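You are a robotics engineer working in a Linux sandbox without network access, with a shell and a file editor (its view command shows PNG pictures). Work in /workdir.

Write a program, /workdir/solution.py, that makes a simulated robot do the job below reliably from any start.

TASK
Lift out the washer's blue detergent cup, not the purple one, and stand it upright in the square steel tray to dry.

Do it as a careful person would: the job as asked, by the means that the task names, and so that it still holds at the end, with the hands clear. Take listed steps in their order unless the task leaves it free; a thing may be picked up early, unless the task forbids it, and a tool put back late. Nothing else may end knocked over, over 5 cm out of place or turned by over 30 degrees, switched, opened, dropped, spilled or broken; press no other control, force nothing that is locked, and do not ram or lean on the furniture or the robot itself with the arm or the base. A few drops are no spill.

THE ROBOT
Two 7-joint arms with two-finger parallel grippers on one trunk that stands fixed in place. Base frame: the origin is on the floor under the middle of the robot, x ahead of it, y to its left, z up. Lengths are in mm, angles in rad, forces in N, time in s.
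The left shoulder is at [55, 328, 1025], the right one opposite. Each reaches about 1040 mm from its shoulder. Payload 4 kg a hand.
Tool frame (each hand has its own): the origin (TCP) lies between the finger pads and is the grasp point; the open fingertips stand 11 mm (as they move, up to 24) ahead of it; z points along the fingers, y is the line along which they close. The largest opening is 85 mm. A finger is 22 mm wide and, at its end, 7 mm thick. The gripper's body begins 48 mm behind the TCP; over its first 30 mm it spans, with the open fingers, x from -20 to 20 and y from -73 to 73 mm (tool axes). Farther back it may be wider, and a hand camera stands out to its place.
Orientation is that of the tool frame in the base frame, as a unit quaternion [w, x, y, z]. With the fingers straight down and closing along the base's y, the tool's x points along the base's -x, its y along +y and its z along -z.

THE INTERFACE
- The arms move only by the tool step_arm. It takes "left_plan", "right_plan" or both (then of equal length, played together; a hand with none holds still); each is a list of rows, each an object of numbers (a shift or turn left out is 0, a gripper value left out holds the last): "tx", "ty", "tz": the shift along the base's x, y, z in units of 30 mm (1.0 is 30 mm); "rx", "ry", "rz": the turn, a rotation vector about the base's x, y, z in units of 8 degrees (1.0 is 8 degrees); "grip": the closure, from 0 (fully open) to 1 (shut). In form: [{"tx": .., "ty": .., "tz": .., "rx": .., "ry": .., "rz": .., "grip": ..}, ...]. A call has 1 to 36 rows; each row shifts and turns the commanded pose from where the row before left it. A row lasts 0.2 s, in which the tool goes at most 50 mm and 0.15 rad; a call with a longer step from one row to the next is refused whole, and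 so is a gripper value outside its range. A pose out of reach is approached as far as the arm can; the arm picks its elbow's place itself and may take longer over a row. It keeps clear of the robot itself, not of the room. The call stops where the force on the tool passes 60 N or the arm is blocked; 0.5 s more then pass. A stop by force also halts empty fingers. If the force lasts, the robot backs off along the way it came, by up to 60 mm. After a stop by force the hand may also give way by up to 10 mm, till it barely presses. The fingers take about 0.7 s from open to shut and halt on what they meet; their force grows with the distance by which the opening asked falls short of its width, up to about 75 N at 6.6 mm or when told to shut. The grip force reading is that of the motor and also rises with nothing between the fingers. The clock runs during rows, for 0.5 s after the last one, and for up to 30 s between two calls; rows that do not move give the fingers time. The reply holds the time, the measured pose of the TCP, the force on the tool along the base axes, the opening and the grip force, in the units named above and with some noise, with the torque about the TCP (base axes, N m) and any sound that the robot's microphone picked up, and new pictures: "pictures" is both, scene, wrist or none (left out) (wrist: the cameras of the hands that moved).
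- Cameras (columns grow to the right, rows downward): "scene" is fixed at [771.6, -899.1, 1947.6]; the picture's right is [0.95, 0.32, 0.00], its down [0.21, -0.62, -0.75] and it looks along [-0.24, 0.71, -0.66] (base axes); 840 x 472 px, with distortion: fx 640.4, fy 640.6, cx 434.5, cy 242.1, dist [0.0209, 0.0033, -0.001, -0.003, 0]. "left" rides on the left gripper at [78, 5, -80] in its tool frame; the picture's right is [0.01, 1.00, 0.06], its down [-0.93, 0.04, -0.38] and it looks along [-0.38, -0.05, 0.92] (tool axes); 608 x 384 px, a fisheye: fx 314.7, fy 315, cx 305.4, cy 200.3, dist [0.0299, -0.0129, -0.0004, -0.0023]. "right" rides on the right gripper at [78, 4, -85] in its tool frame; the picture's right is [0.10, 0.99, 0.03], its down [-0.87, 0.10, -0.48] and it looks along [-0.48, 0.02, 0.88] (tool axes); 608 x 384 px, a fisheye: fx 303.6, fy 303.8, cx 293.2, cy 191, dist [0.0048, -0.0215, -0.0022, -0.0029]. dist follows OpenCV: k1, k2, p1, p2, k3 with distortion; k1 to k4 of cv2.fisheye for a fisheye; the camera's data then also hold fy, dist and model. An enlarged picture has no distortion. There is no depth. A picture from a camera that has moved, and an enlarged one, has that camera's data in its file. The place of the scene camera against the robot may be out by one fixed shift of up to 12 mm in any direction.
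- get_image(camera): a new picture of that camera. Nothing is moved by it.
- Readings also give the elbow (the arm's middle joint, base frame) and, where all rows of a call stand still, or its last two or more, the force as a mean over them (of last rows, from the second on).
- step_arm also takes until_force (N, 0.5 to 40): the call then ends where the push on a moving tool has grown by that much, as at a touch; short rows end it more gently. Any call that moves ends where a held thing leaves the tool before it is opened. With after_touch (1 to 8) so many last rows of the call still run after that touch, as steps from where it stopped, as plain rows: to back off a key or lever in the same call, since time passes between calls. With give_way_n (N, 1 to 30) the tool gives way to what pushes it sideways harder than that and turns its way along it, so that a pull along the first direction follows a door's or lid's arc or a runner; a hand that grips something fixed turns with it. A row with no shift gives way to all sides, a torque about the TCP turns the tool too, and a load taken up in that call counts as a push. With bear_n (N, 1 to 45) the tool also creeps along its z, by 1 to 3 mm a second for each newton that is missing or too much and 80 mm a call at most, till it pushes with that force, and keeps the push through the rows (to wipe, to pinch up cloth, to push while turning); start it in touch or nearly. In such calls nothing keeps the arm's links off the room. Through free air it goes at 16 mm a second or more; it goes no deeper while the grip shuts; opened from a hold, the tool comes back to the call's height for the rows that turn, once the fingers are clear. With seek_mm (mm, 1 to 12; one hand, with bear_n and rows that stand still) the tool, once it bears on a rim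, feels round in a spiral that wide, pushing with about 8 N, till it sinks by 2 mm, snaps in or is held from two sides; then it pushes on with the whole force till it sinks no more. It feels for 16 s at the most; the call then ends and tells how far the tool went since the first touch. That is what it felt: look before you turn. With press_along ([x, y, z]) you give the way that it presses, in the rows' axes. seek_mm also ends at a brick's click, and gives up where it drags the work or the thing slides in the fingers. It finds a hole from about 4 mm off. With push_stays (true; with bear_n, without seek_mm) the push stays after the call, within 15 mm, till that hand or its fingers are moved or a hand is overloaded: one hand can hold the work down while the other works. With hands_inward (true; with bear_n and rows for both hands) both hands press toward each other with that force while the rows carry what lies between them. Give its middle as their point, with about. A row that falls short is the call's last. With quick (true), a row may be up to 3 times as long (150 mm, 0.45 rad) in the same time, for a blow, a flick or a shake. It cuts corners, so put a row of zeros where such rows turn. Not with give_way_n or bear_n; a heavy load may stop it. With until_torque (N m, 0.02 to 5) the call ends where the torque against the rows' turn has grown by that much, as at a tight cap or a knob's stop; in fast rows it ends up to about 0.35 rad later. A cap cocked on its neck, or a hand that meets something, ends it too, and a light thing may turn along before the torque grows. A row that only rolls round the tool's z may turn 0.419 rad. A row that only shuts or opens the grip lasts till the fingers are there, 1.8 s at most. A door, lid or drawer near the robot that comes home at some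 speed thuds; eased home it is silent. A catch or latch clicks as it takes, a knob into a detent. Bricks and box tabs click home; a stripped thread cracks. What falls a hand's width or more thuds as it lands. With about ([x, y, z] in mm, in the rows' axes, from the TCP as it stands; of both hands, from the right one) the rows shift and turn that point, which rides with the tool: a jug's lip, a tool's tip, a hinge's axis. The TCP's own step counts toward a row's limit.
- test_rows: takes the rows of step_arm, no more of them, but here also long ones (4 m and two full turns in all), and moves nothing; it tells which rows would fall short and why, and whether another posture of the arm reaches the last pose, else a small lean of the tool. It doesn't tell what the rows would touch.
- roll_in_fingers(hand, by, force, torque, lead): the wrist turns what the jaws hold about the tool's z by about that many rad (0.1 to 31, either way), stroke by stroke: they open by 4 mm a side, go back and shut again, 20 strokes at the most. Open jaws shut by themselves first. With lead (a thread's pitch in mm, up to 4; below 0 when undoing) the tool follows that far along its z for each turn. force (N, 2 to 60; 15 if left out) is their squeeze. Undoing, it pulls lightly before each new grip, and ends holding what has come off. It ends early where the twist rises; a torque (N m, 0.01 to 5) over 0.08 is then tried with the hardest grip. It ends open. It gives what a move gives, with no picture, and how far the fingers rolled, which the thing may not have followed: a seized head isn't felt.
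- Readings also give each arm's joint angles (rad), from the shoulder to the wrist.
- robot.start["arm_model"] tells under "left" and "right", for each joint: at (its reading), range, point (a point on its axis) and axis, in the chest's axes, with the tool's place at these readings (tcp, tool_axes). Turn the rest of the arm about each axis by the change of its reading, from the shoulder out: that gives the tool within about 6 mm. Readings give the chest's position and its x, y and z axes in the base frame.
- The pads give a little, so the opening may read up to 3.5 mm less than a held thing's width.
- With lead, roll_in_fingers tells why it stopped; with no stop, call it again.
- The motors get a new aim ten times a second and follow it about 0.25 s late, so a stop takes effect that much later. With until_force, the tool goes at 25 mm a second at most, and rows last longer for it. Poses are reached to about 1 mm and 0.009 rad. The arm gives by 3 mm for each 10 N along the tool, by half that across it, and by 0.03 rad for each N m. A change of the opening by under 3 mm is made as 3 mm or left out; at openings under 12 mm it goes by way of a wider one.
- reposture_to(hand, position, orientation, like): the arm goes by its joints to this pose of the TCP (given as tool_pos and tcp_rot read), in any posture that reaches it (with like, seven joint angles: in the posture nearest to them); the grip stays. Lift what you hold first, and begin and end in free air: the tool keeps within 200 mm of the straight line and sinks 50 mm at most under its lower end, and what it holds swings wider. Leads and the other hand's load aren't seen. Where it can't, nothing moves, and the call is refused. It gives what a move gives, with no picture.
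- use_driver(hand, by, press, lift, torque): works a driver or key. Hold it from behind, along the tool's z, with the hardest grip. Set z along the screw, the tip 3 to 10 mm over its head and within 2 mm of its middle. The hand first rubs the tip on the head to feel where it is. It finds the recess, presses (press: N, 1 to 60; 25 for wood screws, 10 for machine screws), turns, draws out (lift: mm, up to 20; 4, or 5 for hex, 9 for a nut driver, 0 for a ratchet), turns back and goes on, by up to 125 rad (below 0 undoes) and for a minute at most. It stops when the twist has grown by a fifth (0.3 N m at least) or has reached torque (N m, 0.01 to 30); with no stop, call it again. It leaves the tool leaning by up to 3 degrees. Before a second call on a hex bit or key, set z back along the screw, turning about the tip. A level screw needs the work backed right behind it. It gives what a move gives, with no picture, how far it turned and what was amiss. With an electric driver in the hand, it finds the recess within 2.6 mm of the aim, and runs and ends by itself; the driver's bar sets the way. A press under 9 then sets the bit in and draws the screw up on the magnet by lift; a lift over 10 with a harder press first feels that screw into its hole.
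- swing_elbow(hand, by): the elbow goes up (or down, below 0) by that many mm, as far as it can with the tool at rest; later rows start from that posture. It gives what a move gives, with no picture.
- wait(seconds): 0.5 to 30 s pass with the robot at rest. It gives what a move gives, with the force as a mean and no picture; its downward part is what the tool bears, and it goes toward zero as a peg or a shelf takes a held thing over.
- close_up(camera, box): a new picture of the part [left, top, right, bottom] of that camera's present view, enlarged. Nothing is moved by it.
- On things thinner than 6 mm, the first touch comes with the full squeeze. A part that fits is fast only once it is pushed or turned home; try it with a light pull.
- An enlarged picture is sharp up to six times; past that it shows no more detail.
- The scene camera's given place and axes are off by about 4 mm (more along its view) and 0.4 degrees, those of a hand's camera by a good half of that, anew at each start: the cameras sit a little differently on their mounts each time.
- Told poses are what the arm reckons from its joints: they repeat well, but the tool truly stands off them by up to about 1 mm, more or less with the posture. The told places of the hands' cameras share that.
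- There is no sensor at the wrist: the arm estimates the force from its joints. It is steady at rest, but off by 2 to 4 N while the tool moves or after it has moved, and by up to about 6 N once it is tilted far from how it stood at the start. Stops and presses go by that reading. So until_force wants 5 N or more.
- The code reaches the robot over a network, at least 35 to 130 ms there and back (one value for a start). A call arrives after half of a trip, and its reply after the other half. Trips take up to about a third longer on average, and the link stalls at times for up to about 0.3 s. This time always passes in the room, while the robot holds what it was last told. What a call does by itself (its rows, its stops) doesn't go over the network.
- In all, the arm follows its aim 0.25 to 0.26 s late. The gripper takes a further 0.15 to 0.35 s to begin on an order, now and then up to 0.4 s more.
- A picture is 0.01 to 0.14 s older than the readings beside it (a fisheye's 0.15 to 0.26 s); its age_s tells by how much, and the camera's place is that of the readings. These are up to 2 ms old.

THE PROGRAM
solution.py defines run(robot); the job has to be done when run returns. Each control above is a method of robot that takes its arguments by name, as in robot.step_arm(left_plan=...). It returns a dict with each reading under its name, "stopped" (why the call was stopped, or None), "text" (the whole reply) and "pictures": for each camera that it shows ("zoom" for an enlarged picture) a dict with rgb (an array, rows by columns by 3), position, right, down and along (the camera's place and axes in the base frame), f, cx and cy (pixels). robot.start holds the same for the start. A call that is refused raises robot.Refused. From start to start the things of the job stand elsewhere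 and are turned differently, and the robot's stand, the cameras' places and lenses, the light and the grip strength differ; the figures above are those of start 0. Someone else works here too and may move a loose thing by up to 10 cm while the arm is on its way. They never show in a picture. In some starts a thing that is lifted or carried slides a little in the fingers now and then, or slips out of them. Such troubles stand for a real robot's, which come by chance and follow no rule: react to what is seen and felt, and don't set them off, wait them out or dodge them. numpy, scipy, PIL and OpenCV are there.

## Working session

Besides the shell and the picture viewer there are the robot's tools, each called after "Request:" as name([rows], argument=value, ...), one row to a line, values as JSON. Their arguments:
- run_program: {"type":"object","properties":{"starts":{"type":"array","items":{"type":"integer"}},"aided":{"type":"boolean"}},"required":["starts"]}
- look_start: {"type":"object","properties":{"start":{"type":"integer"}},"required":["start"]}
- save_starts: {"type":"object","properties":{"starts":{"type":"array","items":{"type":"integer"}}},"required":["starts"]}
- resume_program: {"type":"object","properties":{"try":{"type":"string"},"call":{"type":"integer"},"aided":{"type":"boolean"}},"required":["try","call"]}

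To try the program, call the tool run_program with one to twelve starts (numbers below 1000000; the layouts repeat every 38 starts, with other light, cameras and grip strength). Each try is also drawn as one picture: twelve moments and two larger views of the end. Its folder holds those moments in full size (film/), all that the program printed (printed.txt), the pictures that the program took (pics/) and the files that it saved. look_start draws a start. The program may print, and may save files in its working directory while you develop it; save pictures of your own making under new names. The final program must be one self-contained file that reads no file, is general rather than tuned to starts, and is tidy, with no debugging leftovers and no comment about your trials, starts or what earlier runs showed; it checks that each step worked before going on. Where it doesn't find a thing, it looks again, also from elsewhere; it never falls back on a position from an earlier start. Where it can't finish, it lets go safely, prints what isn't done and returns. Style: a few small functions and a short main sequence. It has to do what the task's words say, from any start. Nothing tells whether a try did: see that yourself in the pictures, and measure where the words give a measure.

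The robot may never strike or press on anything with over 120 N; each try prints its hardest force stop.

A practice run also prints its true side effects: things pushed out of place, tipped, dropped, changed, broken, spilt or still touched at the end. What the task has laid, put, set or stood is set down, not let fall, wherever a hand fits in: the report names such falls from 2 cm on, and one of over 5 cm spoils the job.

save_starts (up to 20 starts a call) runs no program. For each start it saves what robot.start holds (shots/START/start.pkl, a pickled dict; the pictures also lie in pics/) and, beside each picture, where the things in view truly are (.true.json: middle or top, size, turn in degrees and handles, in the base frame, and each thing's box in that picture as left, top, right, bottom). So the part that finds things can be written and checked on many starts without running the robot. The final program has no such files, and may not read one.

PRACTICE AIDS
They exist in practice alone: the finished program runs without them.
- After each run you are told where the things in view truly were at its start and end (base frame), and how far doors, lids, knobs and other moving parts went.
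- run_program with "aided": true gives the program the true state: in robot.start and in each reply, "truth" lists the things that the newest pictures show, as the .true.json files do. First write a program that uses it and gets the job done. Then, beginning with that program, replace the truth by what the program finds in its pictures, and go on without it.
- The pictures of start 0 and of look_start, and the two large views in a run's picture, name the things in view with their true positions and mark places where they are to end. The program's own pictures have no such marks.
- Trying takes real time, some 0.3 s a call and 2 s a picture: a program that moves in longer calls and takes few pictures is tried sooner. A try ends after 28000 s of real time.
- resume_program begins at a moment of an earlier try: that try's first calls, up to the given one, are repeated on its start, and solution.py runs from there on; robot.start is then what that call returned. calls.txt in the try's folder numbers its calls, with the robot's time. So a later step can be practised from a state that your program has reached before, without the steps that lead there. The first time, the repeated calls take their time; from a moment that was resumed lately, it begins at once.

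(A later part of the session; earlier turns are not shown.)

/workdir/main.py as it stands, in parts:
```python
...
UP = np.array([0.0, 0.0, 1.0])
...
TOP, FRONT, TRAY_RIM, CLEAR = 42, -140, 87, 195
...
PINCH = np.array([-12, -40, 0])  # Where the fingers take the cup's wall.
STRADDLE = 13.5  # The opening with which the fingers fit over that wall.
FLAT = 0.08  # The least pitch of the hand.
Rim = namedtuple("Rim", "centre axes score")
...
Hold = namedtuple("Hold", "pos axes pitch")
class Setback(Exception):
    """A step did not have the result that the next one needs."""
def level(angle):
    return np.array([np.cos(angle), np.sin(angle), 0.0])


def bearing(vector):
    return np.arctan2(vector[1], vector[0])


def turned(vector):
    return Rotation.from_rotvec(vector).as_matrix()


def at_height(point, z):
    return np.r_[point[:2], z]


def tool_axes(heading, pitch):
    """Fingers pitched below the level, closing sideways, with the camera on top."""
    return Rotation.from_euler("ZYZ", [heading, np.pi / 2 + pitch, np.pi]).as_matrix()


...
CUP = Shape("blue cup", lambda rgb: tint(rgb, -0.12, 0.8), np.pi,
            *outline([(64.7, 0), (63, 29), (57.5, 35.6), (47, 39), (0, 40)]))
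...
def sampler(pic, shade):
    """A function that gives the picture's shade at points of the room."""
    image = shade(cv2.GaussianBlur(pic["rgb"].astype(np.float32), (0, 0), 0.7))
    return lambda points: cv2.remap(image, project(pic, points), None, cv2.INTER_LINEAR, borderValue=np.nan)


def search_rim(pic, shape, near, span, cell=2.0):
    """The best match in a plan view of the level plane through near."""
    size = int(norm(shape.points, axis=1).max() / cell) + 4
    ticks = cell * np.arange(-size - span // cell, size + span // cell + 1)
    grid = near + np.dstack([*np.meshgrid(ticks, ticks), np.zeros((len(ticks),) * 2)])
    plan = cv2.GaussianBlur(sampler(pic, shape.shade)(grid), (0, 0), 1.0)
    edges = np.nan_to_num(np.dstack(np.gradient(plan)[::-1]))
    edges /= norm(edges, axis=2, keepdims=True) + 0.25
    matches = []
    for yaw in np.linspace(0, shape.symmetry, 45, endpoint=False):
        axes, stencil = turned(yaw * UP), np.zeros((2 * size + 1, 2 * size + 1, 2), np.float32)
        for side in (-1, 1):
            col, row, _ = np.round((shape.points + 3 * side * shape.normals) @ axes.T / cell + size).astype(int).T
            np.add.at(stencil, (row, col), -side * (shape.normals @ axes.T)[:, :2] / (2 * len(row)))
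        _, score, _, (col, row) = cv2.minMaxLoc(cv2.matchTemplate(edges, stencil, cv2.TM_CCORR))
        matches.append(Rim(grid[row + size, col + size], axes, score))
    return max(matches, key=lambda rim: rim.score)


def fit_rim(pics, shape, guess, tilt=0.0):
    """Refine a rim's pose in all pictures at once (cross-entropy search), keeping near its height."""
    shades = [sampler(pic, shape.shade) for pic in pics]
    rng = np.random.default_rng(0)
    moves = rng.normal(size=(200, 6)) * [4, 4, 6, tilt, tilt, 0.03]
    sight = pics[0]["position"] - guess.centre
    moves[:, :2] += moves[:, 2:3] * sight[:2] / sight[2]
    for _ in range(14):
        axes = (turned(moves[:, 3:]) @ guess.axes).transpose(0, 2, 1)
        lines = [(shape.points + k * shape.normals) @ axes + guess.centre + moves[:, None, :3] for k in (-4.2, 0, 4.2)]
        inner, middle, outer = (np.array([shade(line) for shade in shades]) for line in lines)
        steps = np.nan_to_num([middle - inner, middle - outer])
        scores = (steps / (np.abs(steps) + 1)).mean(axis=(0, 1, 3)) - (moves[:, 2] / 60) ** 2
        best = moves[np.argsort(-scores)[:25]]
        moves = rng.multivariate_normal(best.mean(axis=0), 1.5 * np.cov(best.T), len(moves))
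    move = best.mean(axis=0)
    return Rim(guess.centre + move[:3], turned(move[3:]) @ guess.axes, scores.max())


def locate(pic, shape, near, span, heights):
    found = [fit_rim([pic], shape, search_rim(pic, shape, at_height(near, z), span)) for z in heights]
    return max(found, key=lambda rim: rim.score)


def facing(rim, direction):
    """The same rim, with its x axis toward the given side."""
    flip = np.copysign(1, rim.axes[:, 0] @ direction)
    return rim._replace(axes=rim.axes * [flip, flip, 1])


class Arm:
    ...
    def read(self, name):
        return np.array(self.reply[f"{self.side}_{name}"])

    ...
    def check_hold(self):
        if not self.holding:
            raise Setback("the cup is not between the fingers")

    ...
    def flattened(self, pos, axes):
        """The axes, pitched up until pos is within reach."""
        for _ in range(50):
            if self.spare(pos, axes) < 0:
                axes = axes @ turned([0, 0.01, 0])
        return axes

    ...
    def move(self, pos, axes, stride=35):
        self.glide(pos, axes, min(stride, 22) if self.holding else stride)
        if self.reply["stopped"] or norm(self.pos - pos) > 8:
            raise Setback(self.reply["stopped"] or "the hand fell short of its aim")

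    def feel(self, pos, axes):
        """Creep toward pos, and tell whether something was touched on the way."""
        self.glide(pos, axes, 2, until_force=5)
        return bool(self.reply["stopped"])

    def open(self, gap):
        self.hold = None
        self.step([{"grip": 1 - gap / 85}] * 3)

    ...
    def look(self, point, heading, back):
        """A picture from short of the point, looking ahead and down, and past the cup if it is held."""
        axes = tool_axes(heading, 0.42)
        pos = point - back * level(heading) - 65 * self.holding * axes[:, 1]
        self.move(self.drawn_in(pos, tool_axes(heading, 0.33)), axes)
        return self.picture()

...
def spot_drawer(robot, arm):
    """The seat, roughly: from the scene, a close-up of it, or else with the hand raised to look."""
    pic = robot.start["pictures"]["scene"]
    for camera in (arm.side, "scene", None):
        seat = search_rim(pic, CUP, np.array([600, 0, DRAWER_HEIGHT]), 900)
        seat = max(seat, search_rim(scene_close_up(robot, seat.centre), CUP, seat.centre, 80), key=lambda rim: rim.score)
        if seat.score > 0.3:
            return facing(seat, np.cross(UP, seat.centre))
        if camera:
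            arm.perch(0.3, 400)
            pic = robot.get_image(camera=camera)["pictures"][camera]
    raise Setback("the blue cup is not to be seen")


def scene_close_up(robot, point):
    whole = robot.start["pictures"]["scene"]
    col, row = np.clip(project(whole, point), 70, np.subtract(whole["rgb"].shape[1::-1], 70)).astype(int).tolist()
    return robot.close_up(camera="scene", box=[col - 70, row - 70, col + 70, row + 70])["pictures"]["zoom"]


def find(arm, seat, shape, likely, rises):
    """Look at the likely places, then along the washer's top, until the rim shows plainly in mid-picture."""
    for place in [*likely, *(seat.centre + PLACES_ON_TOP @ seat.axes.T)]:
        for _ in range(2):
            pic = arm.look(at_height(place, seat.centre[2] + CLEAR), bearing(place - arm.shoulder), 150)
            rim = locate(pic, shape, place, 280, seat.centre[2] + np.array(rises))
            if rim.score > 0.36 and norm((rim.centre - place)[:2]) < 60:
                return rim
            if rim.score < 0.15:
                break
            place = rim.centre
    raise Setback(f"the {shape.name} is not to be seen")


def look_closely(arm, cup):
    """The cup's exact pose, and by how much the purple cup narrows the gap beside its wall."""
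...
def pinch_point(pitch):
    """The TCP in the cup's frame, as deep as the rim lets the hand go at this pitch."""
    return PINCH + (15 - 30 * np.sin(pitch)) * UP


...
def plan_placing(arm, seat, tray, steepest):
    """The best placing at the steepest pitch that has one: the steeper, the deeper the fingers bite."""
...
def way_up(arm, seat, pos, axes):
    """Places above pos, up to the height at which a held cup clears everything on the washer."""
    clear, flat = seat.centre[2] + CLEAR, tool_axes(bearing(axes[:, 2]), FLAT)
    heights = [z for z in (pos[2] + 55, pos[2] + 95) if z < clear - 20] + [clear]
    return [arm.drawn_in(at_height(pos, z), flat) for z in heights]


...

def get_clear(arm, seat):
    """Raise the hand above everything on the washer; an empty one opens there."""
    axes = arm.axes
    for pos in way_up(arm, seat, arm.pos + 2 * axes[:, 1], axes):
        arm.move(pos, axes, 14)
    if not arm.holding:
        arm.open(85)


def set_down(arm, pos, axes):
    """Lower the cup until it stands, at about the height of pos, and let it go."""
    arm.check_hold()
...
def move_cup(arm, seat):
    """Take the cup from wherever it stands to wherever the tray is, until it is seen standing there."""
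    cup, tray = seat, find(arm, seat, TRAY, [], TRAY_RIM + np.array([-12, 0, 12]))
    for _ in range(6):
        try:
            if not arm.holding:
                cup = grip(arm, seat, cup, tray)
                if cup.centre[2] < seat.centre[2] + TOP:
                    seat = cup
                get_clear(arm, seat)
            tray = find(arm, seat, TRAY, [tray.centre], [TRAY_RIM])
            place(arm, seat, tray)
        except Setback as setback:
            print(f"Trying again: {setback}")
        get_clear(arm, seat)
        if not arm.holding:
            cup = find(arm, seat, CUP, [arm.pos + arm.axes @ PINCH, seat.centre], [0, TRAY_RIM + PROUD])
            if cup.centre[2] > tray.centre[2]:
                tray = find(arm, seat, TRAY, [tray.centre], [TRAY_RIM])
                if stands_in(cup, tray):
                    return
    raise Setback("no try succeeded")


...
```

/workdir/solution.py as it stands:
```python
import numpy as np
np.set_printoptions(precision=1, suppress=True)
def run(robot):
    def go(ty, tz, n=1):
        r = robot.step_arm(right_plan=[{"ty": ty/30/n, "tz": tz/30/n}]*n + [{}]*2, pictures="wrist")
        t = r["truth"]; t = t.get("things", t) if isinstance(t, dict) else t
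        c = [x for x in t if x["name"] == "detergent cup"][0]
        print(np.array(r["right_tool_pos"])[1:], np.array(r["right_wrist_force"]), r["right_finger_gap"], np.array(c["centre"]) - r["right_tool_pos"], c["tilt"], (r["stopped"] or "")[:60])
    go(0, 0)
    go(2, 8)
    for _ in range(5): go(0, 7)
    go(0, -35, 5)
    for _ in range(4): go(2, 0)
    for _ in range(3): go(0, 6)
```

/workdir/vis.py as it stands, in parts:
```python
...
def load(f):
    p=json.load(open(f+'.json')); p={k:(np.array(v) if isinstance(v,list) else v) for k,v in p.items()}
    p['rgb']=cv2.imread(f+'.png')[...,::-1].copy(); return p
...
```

```bash
cd /workdir && python3 - <<'E'
s=open('main.py').read()
def rep(a,b):
    global s
    assert s.count(a)==1,(s.count(a),a)
    s=s.replace(a,b)
def fn(name,new):
    global s
    a=s.index(f'def {name}(');b=s.index('\n\n\n',a)
    s=s[:a]+new.strip('\n')+s[b:]
fn('search_rim','''
def search_rim(pic, shape, near, span, plane=np.eye(3), cell=2.0):
    """The best match in a plan view of a plane through near."""
    size = int(norm(shape.points, axis=1).max() / cell) + 4
    ticks = cell * np.arange(-size - span // cell, size + span // cell + 1)
    grid = near + np.dstack(np.meshgrid(ticks, ticks)) @ plane.T[:2]
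    plan = cv2.GaussianBlur(sampler(pic, shape.shade)(grid), (0, 0), 1.0)
    edges = np.nan_to_num(np.dstack(np.gradient(plan)[::-1]))
    edges /= norm(edges, axis=2, keepdims=True) + 0.25
    matches = []
    for yaw in np.linspace(0, shape.symmetry, 45, endpoint=False):
        axes, stencil = turned(yaw * UP), np.zeros((2 * size + 1, 2 * size + 1, 2), np.float32)
        for side in (-1, 1):
            col, row, _ = np.round((shape.points + 3 * side * shape.normals) @ axes.T / cell + size).astype(int).T
            np.add.at(stencil, (row, col), -side * (shape.normals @ axes.T)[:, :2] / (2 * len(row)))
        _, score, _, (col, row) = cv2.minMaxLoc(cv2.matchTemplate(edges, stencil, cv2.TM_CCORR))
        matches.append(Rim(grid[row + size, col + size], plane @ axes, score))
    return ranked(matches)[0]
''')
rep('def search_rim(','''def ranked(rims):
    return sorted(rims, key=lambda rim: -rim.score)


def leans(rim):
    return rim.axes[2, 2] < 0.9999


def search_rim(''')
rep('def fit_rim(pics, shape, guess, tilt=0.0):','def fit_rim(pics, shape, guess):')
rep('''    rng = np.random.default_rng(0)
''','''    rng, tilt = np.random.default_rng(0), 0.1 * leans(guess)
''')
fn('locate','''
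def locate(pic, shape, near, span, heights):
    """The best level rim at one of the heights; for a cup that matches none well, leaning ones too."""
    found = [fit_rim([pic], shape, search_rim(pic, shape, at_height(near, z), span)) for z in heights]
    if shape is CUP and 0.05 < ranked(found)[0].score < 0.42:
        planes = [turned(lean * level(way * np.pi / 4)) for lean in (0.35, 0.7) for way in range(8)]
        leaning = [search_rim(pic, shape, rim.centre + 8 * UP, 60, plane) for rim in found for plane in planes]
        found += [fit_rim([pic], shape, rim) for rim in ranked(leaning)[:6]]
    return ranked(found)[0]
''')
rep('seat = max(seat, search_rim(scene_close_up(robot, seat.centre), CUP, seat.centre, 80), key=lambda rim: rim.score)',
    'seat = ranked([seat, search_rim(scene_close_up(robot, seat.centre), CUP, seat.centre, 80)])[0]')
rep('STRADDLE = 13.5','STRADDLE = 12.2')
rep('65 * self.holding','95 * self.holding')
rep('if rim.score > 0.36 and norm','if rim.score > 0.32 and norm')
fn('grip','''
def straddle(arm, cup, pitch, crowding):
    """Dip the fingertips over the cup's wall, ease it off the purple cup and feel on down. Gives the felt rim."""
    axes, pos = cup.axes @ tool_axes(0, pitch), cup.centre + cup.axes @ pinch_point(pitch)
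    tips_in = cup.centre + cup.axes @ (PINCH + [0, crowding / 2 - 1.3, 4 + 20 * np.sin(pitch)])
    _, aside, up = cup.axes.T
    arm.open(STRADDLE)
    arm.move(tips_in + 18 * up, axes, 20)
    t1 = arm.feel(tips_in, axes)
    first = (arm.pos - tips_in) @ up
    deep = pos + (crowding + 2.5) * aside + (1 if leans(cup) else -7) * up
    arm.move(deep + ((arm.pos - deep) @ up + 1) * up, axes, 3)
    touched = arm.feel(deep, axes)
    short = (arm.pos - pos) @ up
    print("pitch %.0f crowding %.1f touch %.1f %.1f" % (np.degrees(pitch), crowding, first, short), t1, touched)
    if short > 6:
        raise Setback("the fingers did not get down over the cup's wall")
    arm.move(arm.pos + up, axes)
    return cup._replace(centre=cup.centre + short * up)


def grip(arm, seat, cup, tray):
    """Pinch the cup's wall, as steeply as the arm can both here and at the tray. Gives the felt rim."""
    cup, crowding = look_closely(arm, facing(cup, cup.centre - arm.shoulder))
    steepest = arm.flattened(cup.centre + cup.axes @ PINCH, cup.axes @ tool_axes(0, 0.52))
    *_, pitch = plan_placing(arm, seat, tray, np.arcsin(-steepest[:, 2] @ cup.axes[:, 2]))
    cup = straddle(arm, cup, pitch, crowding)
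    arm.open(0)
    arm.hold = Hold(arm.pos, arm.axes, pitch)
    arm.check_hold()
    return cup
''')
fn('get_clear','''
def get_clear(arm, seat):
    """Raise the hand above everything on the washer; there it rights a leaning cup, or opens if empty."""
    axes = arm.axes
    for pos in way_up(arm, seat, arm.pos, axes):
        arm.move(pos, axes, 14)
    if not arm.holding:
        arm.open(85)
    elif abs(axes[2, 1]) > 0.1:
        arm.move(arm.pos, tool_axes(bearing(axes[:, 2]), arm.hold.pitch))
''')
rep('if cup.centre[2] < seat.centre[2] + TOP:','if cup.centre[2] < seat.centre[2] + TOP and not leans(cup):')
open('main.py','w').write(s)
E
cat > drop.py <<'E'

# ---- practice: let the cup go once, to rehearse the recovery ----
_gc = get_clear; _n = [0]
def get_clear(arm, seat):
    if arm.holding and not _n[0]:
        _n[0] = 1
        g = np.random.default_rng()
        h, side = g.uniform(45, 85), g.uniform(4, 16)
        arm.move(arm.pos + h * UP + side * arm.axes[:, 1], arm.axes, 14)
        print('practice drop %.0f %.0f' % (h, side))
        arm.open(14)
        raise Setback('practice')
    _gc(arm, seat)
E
cat main.py dbg.py drop.py > solution.py; python3 - <<'E'
import pickle,time
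from main import *
np.set_printoptions(precision=2,suppress=True)
D=pickle.load(open('runs/016_start87/data.pkl','rb'))
for d in D:
    if d['n'] in (29,31):
        t=time.time();r=locate(d['pic'],CUP,np.array([660,-400,0.]),280,[1272,1384]);print(r.centre-33*r.axes[:,2],np.degrees(np.arccos(r.axes[2,2])),r.score,time.time()-t,d['truth']['detergent cup']['centre'])
E
```

```text
[ 684.31 -400.69 1250.41] 36.17035127605414 0.5112558286693313 3.8624918460845947 [675.0, -401.0, 1256.0]
[ 687.76 -401.92 1247.83] 37.20921968138447 0.5296770186472444 3.868032217025757 [675.0, -401.0, 1256.0]
```

```bash
cd /workdir && wc -l main.py dbg.py drop.py && cat main.py
```

```text
  504 main.py
   59 dbg.py
   13 drop.py
  576 total
"""Lift the blue detergent cup out of the washer's drawer and stand it in the steel tray."""
from collections import namedtuple
from itertools import product

import cv2
import numpy as np
from numpy.linalg import norm
from scipy.spatial.transform import Rotation

UP = np.array([0.0, 0.0, 1.0])
UPPER_ARM, FOREARM, HAND, REACH = 421, 315, 310, 727
DRAWER_HEIGHT = 1275  # Roughly; only for the first search.
# The washer, measured from the "seat": the rim of the cup in the drawer, x to the left, y to the front.
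TOP, FRONT, TRAY_RIM, CLEAR = 42, -140, 87, 195
PLACES_ON_TOP = np.array([(-250, -330, TRAY_RIM), (-80, -300, TRAY_RIM), (-420, -300, TRAY_RIM)])
CUP_SPACING = 102
PROUD = 25  # The rim of the cup in the tray stands this far above the tray's.
PINCH = np.array([-12, -40, 0])  # Where the fingers take the cup's wall.
STRADDLE = 12.2  # The opening with which the fingers fit over that wall.
FLAT = 0.08  # The least pitch of the hand.

Rim = namedtuple("Rim", "centre axes score")
Shape = namedtuple("Shape", "name shade symmetry points normals")
Hold = namedtuple("Hold", "pos axes pitch")


class Setback(Exception):
    """A step did not have the result that the next one needs."""


def level(angle):
    return np.array([np.cos(angle), np.sin(angle), 0.0])


def bearing(vector):
    return np.arctan2(vector[1], vector[0])


def turned(vector):
    return Rotation.from_rotvec(vector).as_matrix()


def at_height(point, z):
    return np.r_[point[:2], z]


def tool_axes(heading, pitch):
    """Fingers pitched below the level, closing sideways, with the camera on top."""
    return Rotation.from_euler("ZYZ", [heading, np.pi / 2 + pitch, np.pi]).as_matrix()


# Seeing: cups and tray are found by their rims, which show as thin light bands.

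def tint(rgb, low, high):
    r, g, b = np.moveaxis(rgb, -1, 0)
    vivid = np.clip(((b - np.minimum(r, g)) / (b + 12) - 0.2) / 0.15, 0, 1)
    hue = (g - r) / np.maximum(b - np.minimum(r, g), 1)
    return np.sqrt(b) * vivid * np.clip((hue - low) / 0.15, 0, 1) * np.clip((high - hue) / 0.15, 0, 1)


def lightness(rgb):
    return np.sqrt(rgb.min(axis=-1))


def outline(quarter):
    """Evenly spaced points and outward normals of a rim, from the corners of one quarter."""
    half = np.vstack([quarter, np.multiply(quarter, [-1, 1])[-2::-1]])
    ring = np.vstack([half, -half[1:]])
    along = np.r_[0, np.cumsum(norm(np.diff(ring, axis=0), axis=1))]
    at = np.linspace(0, along[-1], 160, endpoint=False)
    points = np.c_[np.interp(at, along, ring[:, 0]), np.interp(at, along, ring[:, 1]), 0 * at]
    normals = np.cross(np.roll(points, -1, 0) - np.roll(points, 1, 0), UP)
    return points, normals / norm(normals, axis=1)[:, None]


CUP = Shape("blue cup", lambda rgb: tint(rgb, -0.12, 0.8), np.pi,
            *outline([(64.7, 0), (63, 29), (57.5, 35.6), (47, 39), (0, 40)]))
PURPLE_CUP = CUP._replace(name="purple cup", shade=lambda rgb: tint(rgb, -1.0, -0.12))
TRAY = Shape("tray", lightness, np.pi / 2, *outline([(99, 0), (99, 79), (96.3, 89), (89, 96.3), (79, 99), (0, 99)]))


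def project(pic, points):
    x, y, z = np.moveaxis((points - pic["position"]) @ np.c_[pic["right"], pic["down"], pic["along"]], -1, 0)
    k = pic.get("dist", np.zeros(5))
    if pic.get("model") == "fisheye":
        r = np.hypot(x, y) + 1e-9
        t = np.minimum(np.arctan2(r, z), 1.4)
        s = t * np.polyval([*k[::-1], 1], t * t) / r
        x, y = x * s, y * s
    else:
        x, y = np.clip([x, y] / np.maximum(z, 1), -1.5, 1.5)
        r = x * x + y * y
        s = np.polyval([k[4], k[1], k[0], 1], r) + 2 * k[2] * y + 2 * k[3] * x
        x, y = x * s + k[3] * r, y * s + k[2] * r
    return np.stack([pic["cx"] + pic["f"] * x, pic["cy"] + pic.get("fy", pic["f"]) * y], -1).astype(np.float32)


def sampler(pic, shade):
    """A function that gives the picture's shade at points of the room."""
    image = shade(cv2.GaussianBlur(pic["rgb"].astype(np.float32), (0, 0), 0.7))
    return lambda points: cv2.remap(image, project(pic, points), None, cv2.INTER_LINEAR, borderValue=np.nan)


def ranked(rims):
    return sorted(rims, key=lambda rim: -rim.score)


def leans(rim):
    return rim.axes[2, 2] < 0.9999


def search_rim(pic, shape, near, span, plane=np.eye(3), cell=2.0):
    """The best match in a plan view of a plane through near."""
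    size = int(norm(shape.points, axis=1).max() / cell) + 4
    ticks = cell * np.arange(-size - span // cell, size + span // cell + 1)
    grid = near + np.dstack(np.meshgrid(ticks, ticks)) @ plane.T[:2]
    plan = cv2.GaussianBlur(sampler(pic, shape.shade)(grid), (0, 0), 1.0)
    edges = np.nan_to_num(np.dstack(np.gradient(plan)[::-1]))
    edges /= norm(edges, axis=2, keepdims=True) + 0.25
    matches = []
    for yaw in np.linspace(0, shape.symmetry, 45, endpoint=False):
        axes, stencil = turned(yaw * UP), np.zeros((2 * size + 1, 2 * size + 1, 2), np.float32)
        for side in (-1, 1):
            col, row, _ = np.round((shape.points + 3 * side * shape.normals) @ axes.T / cell + size).astype(int).T
            np.add.at(stencil, (row, col), -side * (shape.normals @ axes.T)[:, :2] / (2 * len(row)))
        _, score, _, (col, row) = cv2.minMaxLoc(cv2.matchTemplate(edges, stencil, cv2.TM_CCORR))
        matches.append(Rim(grid[row + size, col + size], plane @ axes, score))
    return ranked(matches)[0]


def fit_rim(pics, shape, guess):
    """Refine a rim's pose in all pictures at once (cross-entropy search), keeping near its height."""
    shades = [sampler(pic, shape.shade) for pic in pics]
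    rng, tilt = np.random.default_rng(0), 0.1 * leans(guess)
    moves = rng.normal(size=(200, 6)) * [4, 4, 6, tilt, tilt, 0.03]
    sight = pics[0]["position"] - guess.centre
    moves[:, :2] += moves[:, 2:3] * sight[:2] / sight[2]
    for _ in range(14):
        axes = (turned(moves[:, 3:]) @ guess.axes).transpose(0, 2, 1)
        lines = [(shape.points + k * shape.normals) @ axes + guess.centre + moves[:, None, :3] for k in (-4.2, 0, 4.2)]
        inner, middle, outer = (np.array([shade(line) for shade in shades]) for line in lines)
        steps = np.nan_to_num([middle - inner, middle - outer])
        scores = (steps / (np.abs(steps) + 1)).mean(axis=(0, 1, 3)) - (moves[:, 2] / 60) ** 2
        best = moves[np.argsort(-scores)[:25]]
        moves = rng.multivariate_normal(best.mean(axis=0), 1.5 * np.cov(best.T), len(moves))
    move = best.mean(axis=0)
    return Rim(guess.centre + move[:3], turned(move[3:]) @ guess.axes, scores.max())


def locate(pic, shape, near, span, heights):
    """The best level rim at one of the heights; for a cup that matches none well, leaning ones too."""
    found = [fit_rim([pic], shape, search_rim(pic, shape, at_height(near, z), span)) for z in heights]
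    if shape is CUP and 0.05 < ranked(found)[0].score < 0.42:
        planes = [turned(lean * level(way * np.pi / 4)) for lean in (0.35, 0.7) for way in range(8)]
        leaning = [search_rim(pic, shape, rim.centre + 8 * UP, 60, plane) for rim in found for plane in planes]
        found += [fit_rim([pic], shape, rim) for rim in ranked(leaning)[:6]]
    return ranked(found)[0]


def facing(rim, direction):
    """The same rim, with its x axis toward the given side."""
    flip = np.copysign(1, rim.axes[:, 0] @ direction)
    return rim._replace(axes=rim.axes * [flip, flip, 1])


class Arm:
    """One arm: its latest readings, its reach and its checked moves."""

    def __init__(self, robot, side):
        self.robot, self.side, self.reply = robot, side, robot.start
        model = robot.start["arm_model"][side]
        self.shoulder = at_height(model["point"][0], 0) + robot.start["chest position"]
        self.mirror = np.sign(model["axis"][0][2])
        self.camera_error = np.zeros(3)
        self.hold = None

    def read(self, name):
        return np.array(self.reply[f"{self.side}_{name}"])

    @property
    def pos(self):
        return self.read("tool_pos")

    @property
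    def axes(self):
        return Rotation.from_quat(np.roll(self.read("tcp_rot"), -1)).as_matrix()

    @property
    def holding(self):
        return self.hold is not None and 1 < self.read("finger_gap") < 9

    def check_hold(self):
        if not self.holding:
            raise Setback("the cup is not between the fingers")

    def stretch(self, pos, axes):
        return pos - HAND * axes[:, 2] - self.shoulder

    def spare(self, pos, axes):
        return REACH - norm(self.stretch(pos, axes))

    def flattened(self, pos, axes):
        """The axes, pitched up until pos is within reach."""
        for _ in range(50):
            if self.spare(pos, axes) < 0:
                axes = axes @ turned([0, 0.01, 0])
        return axes

    def drawn_in(self, pos, axes):
        """The place, drawn toward the shoulder until it is within reach."""
        stretch = self.stretch(pos, axes)
        excess = norm(stretch[:2]) - np.sqrt(max(REACH**2 - stretch[2] ** 2, 0))
        return pos - max(excess, 0) * level(bearing(stretch))

    def posture(self, pos, axes):
        """The joint angles that keep the elbow highest, and the elbow's place."""
        stretch = self.stretch(pos, axes)
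        d, heading = min(norm(stretch), REACH), bearing(stretch)
        bend = np.arccos((d * d - UPPER_ARM**2 - FOREARM**2) / (2 * UPPER_ARM * FOREARM))
        lean = np.arccos(stretch[2] / norm(stretch)) - np.arcsin(FOREARM * np.sin(bend) / d)
        forearm = Rotation.from_euler("ZY", [heading, lean + bend])
        twist, nod, roll = (forearm.inv() * Rotation.from_matrix(axes * [-1, -1, 1])).as_euler("ZYZ")
        joints = np.array([heading, lean, 0, bend, -twist, nod, -roll])
        joints[::2] *= self.mirror
        return joints, self.shoulder + UPPER_ARM * (np.sin(lean) * level(heading) + np.cos(lean) * UP)

    def step(self, rows, **options):
        self.reply = self.robot.step_arm(**{f"{self.side}_plan": rows}, **options)

    def glide(self, pos, axes, stride, **options):
        shift, turn = pos - self.pos, Rotation.from_matrix(self.flattened(pos, axes) @ self.axes.T).as_rotvec()
        count = int(np.clip(np.ceil(max(norm(shift), 350 * norm(turn)) / stride), 1, 36))
        row = np.r_[shift / 30, np.degrees(turn) / 8] / count
        self.step([dict(zip(("tx", "ty", "tz", "rx", "ry", "rz"), row.tolist()))] * count, **options)

    def move(self, pos, axes, stride=35):
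        self.glide(pos, axes, min(stride, 22) if self.holding else stride)
        if self.reply["stopped"] or norm(self.pos - pos) > 8:
            raise Setback(self.reply["stopped"] or "the hand fell short of its aim")

    def feel(self, pos, axes):
        """Creep toward pos, and tell whether something was touched on the way."""
        self.glide(pos, axes, 2, until_force=5)
        return bool(self.reply["stopped"])

    def open(self, gap):
        self.hold = None
        self.step([{"grip": 1 - gap / 85}] * 3)

    def perch(self, heading, distance):
        """Hold the hand out above the furniture; a hanging one first rises and rolls its camera to the top."""
        if self.axes[2, 0] < 0.5:
            pos = self.shoulder + 310 * level(bearing(self.pos - self.shoulder)) + 420 * UP
            self.move(pos, tool_axes(0, 0.8) * [-1, -1, 1])
            self.move(pos, self.axes @ turned(self.mirror * self.read("joint angles")[6] * UP), 48)
        self.move(self.shoulder + distance * level(heading) + 465 * UP, tool_axes(heading, 0.35))

    def lift_elbow(self):
        self.reply = self.robot.swing_elbow(hand=self.side, by=150)
        self.reply = self.robot.reposture_to(
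            hand=self.side, position=self.pos.tolist(), orientation=self.read("tcp_rot").tolist(),
            like=self.posture(self.pos, self.axes)[0].tolist())

    def picture(self):
        pic = self.robot.get_image(camera=self.side)["pictures"][self.side]
        return {**pic, "position": pic["position"] - self.axes @ self.camera_error}

    def look(self, point, heading, back):
        """A picture from short of the point, looking ahead and down, and past the cup if it is held."""
        axes = tool_axes(heading, 0.42)
        pos = point - back * level(heading) - 95 * self.holding * axes[:, 1]
        self.move(self.drawn_in(pos, tool_axes(heading, 0.33)), axes)
        return self.picture()

    def calibrate(self):
        """Correct the camera's place by where it sees the light edges of the open finger pads."""
        pic, offsets, pad = self.picture(), np.arange(-8, 8, 0.2), 46.8
        light = sampler(pic, lightness)

        def line(y):
            spots = np.stack(np.broadcast_arrays(11, y + offsets, np.arange(-20, -5)[:, None]), -1)
            return light(self.pos + spots @ self.axes.T).mean(axis=0)

        bands = [line(y - 2) + line(y + 2) - line(y - 3.4) - line(y + 3.4) for y in (-pad, pad)]
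        left, right = offsets[np.argmax(bands, axis=1)]
        print(" squint", left, right, np.max(bands, axis=1))
        sight = (pic["position"] - self.pos) @ self.axes - [11, 0, -13]
        self.camera_error += [0, (left + right) / 2, 0] + sight * (right - left) / (2 * pad)


# Finding the drawer, the cup and the tray.

def spot_drawer(robot, arm):
    """The seat, roughly: from the scene, a close-up of it, or else with the hand raised to look."""
    pic = robot.start["pictures"]["scene"]
    for camera in (arm.side, "scene", None):
        seat = search_rim(pic, CUP, np.array([600, 0, DRAWER_HEIGHT]), 900)
        seat = ranked([seat, search_rim(scene_close_up(robot, seat.centre), CUP, seat.centre, 80)])[0]
        if seat.score > 0.3:
            return facing(seat, np.cross(UP, seat.centre))
        if camera:
            arm.perch(0.3, 400)
            pic = robot.get_image(camera=camera)["pictures"][camera]
    raise Setback("the blue cup is not to be seen")


def scene_close_up(robot, point):
    whole = robot.start["pictures"]["scene"]
    col, row = np.clip(project(whole, point), 70, np.subtract(whole["rgb"].shape[1::-1], 70)).astype(int).tolist()
    return robot.close_up(camera="scene", box=[col - 70, row - 70, col + 70, row + 70])["pictures"]["zoom"]


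def find(arm, seat, shape, likely, rises):
    """Look at the likely places, then along the washer's top, until the rim shows plainly in mid-picture."""
    for place in [*likely, *(seat.centre + PLACES_ON_TOP @ seat.axes.T)]:
        for _ in range(2):
            pic = arm.look(at_height(place, seat.centre[2] + CLEAR), bearing(place - arm.shoulder), 150)
            rim = locate(pic, shape, place, 280, seat.centre[2] + np.array(rises))
            if rim.score > 0.32 and norm((rim.centre - place)[:2]) < 60:
                return rim
            if rim.score < 0.15:
                break
            place = rim.centre
    raise Setback(f"the {shape.name} is not to be seen")


def look_closely(arm, cup):
    """The cup's exact pose, and by how much the purple cup narrows the gap beside its wall."""
    heading, beside = bearing(cup.axes[:, 0]), -20 * cup.axes[:, 1]
    far = arm.look(at_height(cup.centre + beside, arm.pos[2]), heading, 140)
    cup = facing(locate(far, CUP, cup.centre, 100, cup.centre[2] + np.array([-15, 0, 15])), cup.axes[:, 0])
    if cup.score < 0.36:
        raise Setback("the cup does not stand where it was seen")
    pics = [far, arm.look(cup.centre + beside + 65 * UP, heading, 85)]
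    cup = fit_rim(pics, CUP, cup)
    if cup.score < 0.42:
        raise Setback("the two views of the cup disagree")
    purple = fit_rim(pics, PURPLE_CUP, search_rim(pics[1], PURPLE_CUP, cup.centre - CUP_SPACING * cup.axes[:, 1], 24))
    crowding = CUP_SPACING - (cup.centre - purple.centre) @ cup.axes[:, 1]
    return cup, np.clip(crowding, 0, 12) if purple.score > 0.25 else 0


def stands_in(cup, tray):
    rim = (cup.centre + CUP.points @ cup.axes.T - tray.centre) @ tray.axes
    return np.abs(rim[:, :2]).max() < 103 and np.abs(rim[:, 2] - PROUD).max() < 12


# Planning: the washer's top is at the limit of the arm's reach, so the hand lies nearly level.

def pinch_point(pitch):
    """The TCP in the cup's frame, as deep as the rim lets the hand go at this pitch."""
    return PINCH + (15 - 30 * np.sin(pitch)) * UP


def elbow_room(arm, seat, pos, axes):
    """How far the middle lines of the arm's links stay from the washer."""
    elbow = arm.posture(pos, axes)[1]
    links = np.vstack([np.linspace(arm.shoulder, elbow, 15), np.linspace(elbow, pos - HAND * axes[:, 2], 12)])
    _, ahead, height = ((links - seat.centre) @ seat.axes).T
    return np.hypot(np.maximum(ahead - FRONT, 0), np.maximum(height - TOP, 0)).min()


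def placings(arm, seat, tray, pitch, room_wanted):
    """Rated places and headings of the hand that stand the cup well inside the tray."""
    for turn in np.radians(np.arange(-45, 46, 7.5)):
        heading = bearing(tray.centre - arm.shoulder) + turn
        frame, axes, flat = turned(heading * UP), tool_axes(heading, pitch), tool_axes(heading, FLAT)
        for dx, dy in product(np.arange(-28, 29, 7), repeat=2):
            pos = tray.centre + tray.axes @ [dx, dy, PROUD] + frame @ pinch_point(pitch)
            spare = min(arm.spare(pos, axes), arm.spare(pos + 65 * UP, flat))
            if spare >= 0 and np.abs(CUP.points @ frame.T @ tray.axes + [dx, dy, 0]).max() < 83:
                room = elbow_room(arm, seat, pos, axes)
                if room > room_wanted:
                    yield min(room, 110) + 0.4 * min(spare, 40) - 0.5 * np.hypot(dx, dy) - 3 * abs(turn), pos, heading


def plan_placing(arm, seat, tray, steepest):
    """The best placing at the steepest pitch that has one: the steeper, the deeper the fingers bite."""
    for room_wanted, pitch in product((100, 65), np.arange(steepest, 0.17, -0.035)):
        best = max(placings(arm, seat, tray, pitch, room_wanted), key=lambda placing: placing[0], default=None)
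        if best:
            return *best[1:], pitch
    raise Setback("the tray is out of reach")


def way_up(arm, seat, pos, axes):
    """Places above pos, up to the height at which a held cup clears everything on the washer."""
    clear, flat = seat.centre[2] + CLEAR, tool_axes(bearing(axes[:, 2]), FLAT)
    heights = [z for z in (pos[2] + 55, pos[2] + 95) if z < clear - 20] + [clear]
    return [arm.drawn_in(at_height(pos, z), flat) for z in heights]


# The steps of the job.

def get_ready(robot):
    """Find the drawer, and raise the hand that reaches it."""
    right, left = Arm(robot, "right"), Arm(robot, "left")
    seat = spot_drawer(robot, right)
    arm = right if right.spare(seat.centre + seat.axes @ PINCH, seat.axes @ tool_axes(0, 0.2)) > -20 else left
    arm.perch(bearing(seat.centre + seat.axes @ PLACES_ON_TOP[0] - arm.shoulder), 565)
    arm.lift_elbow()
    arm.calibrate()
    return arm, seat


def straddle(arm, cup, pitch, crowding):
    """Dip the fingertips over the cup's wall, ease it off the purple cup and feel on down. Gives the felt rim."""
    axes, pos = cup.axes @ tool_axes(0, pitch), cup.centre + cup.axes @ pinch_point(pitch)
    tips_in = cup.centre + cup.axes @ (PINCH + [0, crowding / 2 - 1.3, 4 + 20 * np.sin(pitch)])
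    _, aside, up = cup.axes.T
    arm.open(STRADDLE)
    arm.move(tips_in + 18 * up, axes, 20)
    t1 = arm.feel(tips_in, axes)
    first = (arm.pos - tips_in) @ up
    deep = pos + (crowding + 2.5) * aside + (1 if leans(cup) else -7) * up
    arm.move(deep + ((arm.pos - deep) @ up + 1) * up, axes, 3)
    touched = arm.feel(deep, axes)
    short = (arm.pos - pos) @ up
    print("pitch %.0f crowding %.1f touch %.1f %.1f" % (np.degrees(pitch), crowding, first, short), t1, touched)
    if short > 6:
        raise Setback("the fingers did not get down over the cup's wall")
    arm.move(arm.pos + up, axes)
    return cup._replace(centre=cup.centre + short * up)


def grip(arm, seat, cup, tray):
    """Pinch the cup's wall, as steeply as the arm can both here and at the tray. Gives the felt rim."""
    cup, crowding = look_closely(arm, facing(cup, cup.centre - arm.shoulder))
    steepest = arm.flattened(cup.centre + cup.axes @ PINCH, cup.axes @ tool_axes(0, 0.52))
    *_, pitch = plan_placing(arm, seat, tray, np.arcsin(-steepest[:, 2] @ cup.axes[:, 2]))
    cup = straddle(arm, cup, pitch, crowding)
    arm.open(0)
    arm.hold = Hold(arm.pos, arm.axes, pitch)
    arm.check_hold()
    return cup


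def get_clear(arm, seat):
    """Raise the hand above everything on the washer; there it rights a leaning cup, or opens if empty."""
    axes = arm.axes
    for pos in way_up(arm, seat, arm.pos, axes):
        arm.move(pos, axes, 14)
    if not arm.holding:
        arm.open(85)
    elif abs(axes[2, 1]) > 0.1:
        arm.move(arm.pos, tool_axes(bearing(axes[:, 2]), arm.hold.pitch))


def set_down(arm, pos, axes):
    """Lower the cup until it stands, at about the height of pos, and let it go."""
    arm.check_hold()
    touched = arm.feel(pos - 12 * UP, axes)
    print("set down %.1f" % (arm.pos[2] - pos[2]), touched)
    if arm.holding and arm.pos[2] > pos[2] + 25:
        raise Setback("the cup met something on its way down")
    arm.open(STRADDLE + 4)


def place(arm, seat, tray):
    arm.check_hold()
    pos, heading, pitch = plan_placing(arm, seat, tray, arm.hold.pitch)
    axes = tool_axes(heading, pitch)
    arm.move(way_up(arm, seat, pos, axes)[-1], axes)
    arm.move(pos + 65 * UP, axes, 10)
    set_down(arm, pos, axes)


def put_back(arm, seat):
    pos, axes, _ = arm.hold
    for above in reversed(way_up(arm, seat, pos, axes)):
        arm.move(above, axes, 14)
    set_down(arm, pos, axes)
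    get_clear(arm, seat)


def move_cup(arm, seat):
    """Take the cup from wherever it stands to wherever the tray is, until it is seen standing there."""
    cup, tray = seat, find(arm, seat, TRAY, [], TRAY_RIM + np.array([-12, 0, 12]))
    for _ in range(6):
        try:
            if not arm.holding:
                cup = grip(arm, seat, cup, tray)
                if cup.centre[2] < seat.centre[2] + TOP and not leans(cup):
                    seat = cup
                get_clear(arm, seat)
            tray = find(arm, seat, TRAY, [tray.centre], [TRAY_RIM])
            place(arm, seat, tray)
        except Setback as setback:
            print(f"Trying again: {setback}")
        get_clear(arm, seat)
        if not arm.holding:
            cup = find(arm, seat, CUP, [arm.pos + arm.axes @ PINCH, seat.centre], [0, TRAY_RIM + PROUD])
            if cup.centre[2] > tray.centre[2]:
                tray = find(arm, seat, TRAY, [tray.centre], [TRAY_RIM])
                if stands_in(cup, tray):
                    return
    raise Setback("no try succeeded")


def run(robot):
    arm, seat = get_ready(robot)
    move_cup(arm, seat)
    print("done")
    arm.perch(bearing(arm.pos - arm.shoulder), 450)
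```

```bash
cd /workdir && cat dbg.py drop.py lg.sh && ls
```

```text
# ---- practice logging ----
np.set_printoptions(precision=1, suppress=True, linewidth=220)
_T = {}; _D = []; _P = {}
def _upd(r):
    t = r.get('truth')
    if t is None: return
    if isinstance(t, dict): t = t.get('things', t)
    for x in t: _T[x['name']] = x
def _ts(nm):
    x = _T.get(nm)
    return f"{np.array(x['centre'])} y{x['yaw']:.0f} t{x['tilt']}" if x else ''
class _R:
    def __init__(s, r): s._r = r; s.start = r.start; s.Refused = r.Refused; s.n = 0; _upd(r.start)
    def __getattr__(s, k):
        f = getattr(s._r, k)
        def g(**kw):
            import inspect
            s.n += 1
            who = [x.function for x in inspect.stack(0)[1:7] if x.function not in ('step', 'glide', 'picture', 'run')][:2]
            try: r = f(**kw)
            except s._r.Refused as e:
                print(s.n, k, 'REFUSED', e); raise
            _upd(r)
            h = kw.get('hand') or ('left' if 'left_plan' in kw else 'right' if 'right_plan' in kw else None)
            if h and f'{h}_tool_pos' in r:
                R = Rotation.from_quat(np.roll(r[h + '_tcp_rot'], -1)).as_matrix()
                _P.update(pos=np.array(r[h + '_tool_pos']), axes=R, gap=r[h + '_finger_gap'])
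                snd = [l for l in r['text'].split('\n') if any(w in l.lower() for w in ('sound', 'thud', 'click', 'hear'))]
                print(s.n, '/'.join(who), 't', r['t'], np.array(r[h + '_tool_pos']), 'h%.0f p%.0f' % (np.degrees(bearing(R[:, 2])), np.degrees(np.arcsin(-R[2, 2]))), 'gap', r[h + '_finger_gap'], 'F', np.array(r[h + '_wrist_force']), 'q', np.array(r[h + '_joint angles']), 'STOP ' + r['stopped'][:90] if r['stopped'] else '', *snd)
            else:
                inh = ''
                if 1 < _P.get('gap', 0) < 9 and 'detergent cup' in _T:
                    inh = f"INHAND {(_T['detergent cup']['centre'] - _P['pos']) @ _P['axes']}"
                print(s.n, 'PIC', '/'.join(who), 'cup', _ts('detergent cup'), 'tray', _ts('steel tray'), 'purple', _ts('softener cup'), inh)
                _D.append(dict(n=s.n, who=who, pic=list(r['pictures'].values())[0], truth=dict(_T), **_P))
            return r
        return g
def _wrap(f):
    def g(pics, shape, *a, **kw):
        r = f(pics, shape, *a, **kw)
        nm = 'detergent cup' if shape is CUP else 'steel tray' if shape is TRAY else 'softener cup'
        x = _T.get(nm); e = ''; sy = np.degrees(shape.symmetry)
        if x:
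            c = r.centre - r.axes[:, 2] * (22.5 if shape is TRAY else 33)
            e = f"err {(c - x['centre']) @ turned(bearing(_P['axes'][:, 2]) * UP)} yaw {(np.degrees(bearing(r.axes[:, 0])) - x['yaw'] + sy / 2) % sy - sy / 2:.1f} truetilt {x['tilt']}"
        print('    fit', nm[:5], len(pics), r.centre, 'yaw %.1f tilt %.1f score %.2f' % (np.degrees(bearing(r.axes[:, 0])), np.degrees(np.arccos(min(1, r.axes[2, 2]))), r.score), e)
        return r
    return g
fit_rim = _wrap(fit_rim)
_run = run
def run(robot):
    import contextlib, traceback, pickle
    with open('log.txt', 'w', buffering=1) as buf, contextlib.redirect_stdout(buf):
        try: _run(_R(robot))
        except Exception: print('CRASH', traceback.format_exc()[-600:])
    pickle.dump(_D, open('data.pkl', 'wb'))
    print('\n'.join(l[:200] for l in open('log.txt').read().split('\n') if l and not l[0].isdigit() and l[0] != ' '))

# ---- practice: let the cup go once, to rehearse the recovery ----
_gc = get_clear; _n = [0]
def get_clear(arm, seat):
    if arm.holding and not _n[0]:
        _n[0] = 1
        g = np.random.default_rng()
        h, side = g.uniform(45, 85), g.uniform(4, 16)
        arm.move(arm.pos + h * UP + side * arm.axes[:, 1], arm.axes, 14)
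        print('practice drop %.0f %.0f' % (h, side))
        arm.open(14)
        raise Setback('practice')
    _gc(arm, seat)
#!/bin/bash
sed -e 's/ purple .*t[0-9]* INHAND/ INHAND/' -e 's/ purple.*//' -e 's/ q \[[^]]*\]//' -e 's/stopped in //' -e 's/ (.* hand): the force.*//' -e 's/ truetilt 0//' -e 's/ tilt 0.0//' runs/$1/log.txt | cut -c1-200
base.py
dbg.py
drop.py
lg.sh
main.py
main_v1.py
mont.py
perc.py
pics
reach.py
reach2.py
runs
shots
solution.py
start0
t1.py
t2.py
t3.py
tab.py
tab2.py
v
vis.py
```

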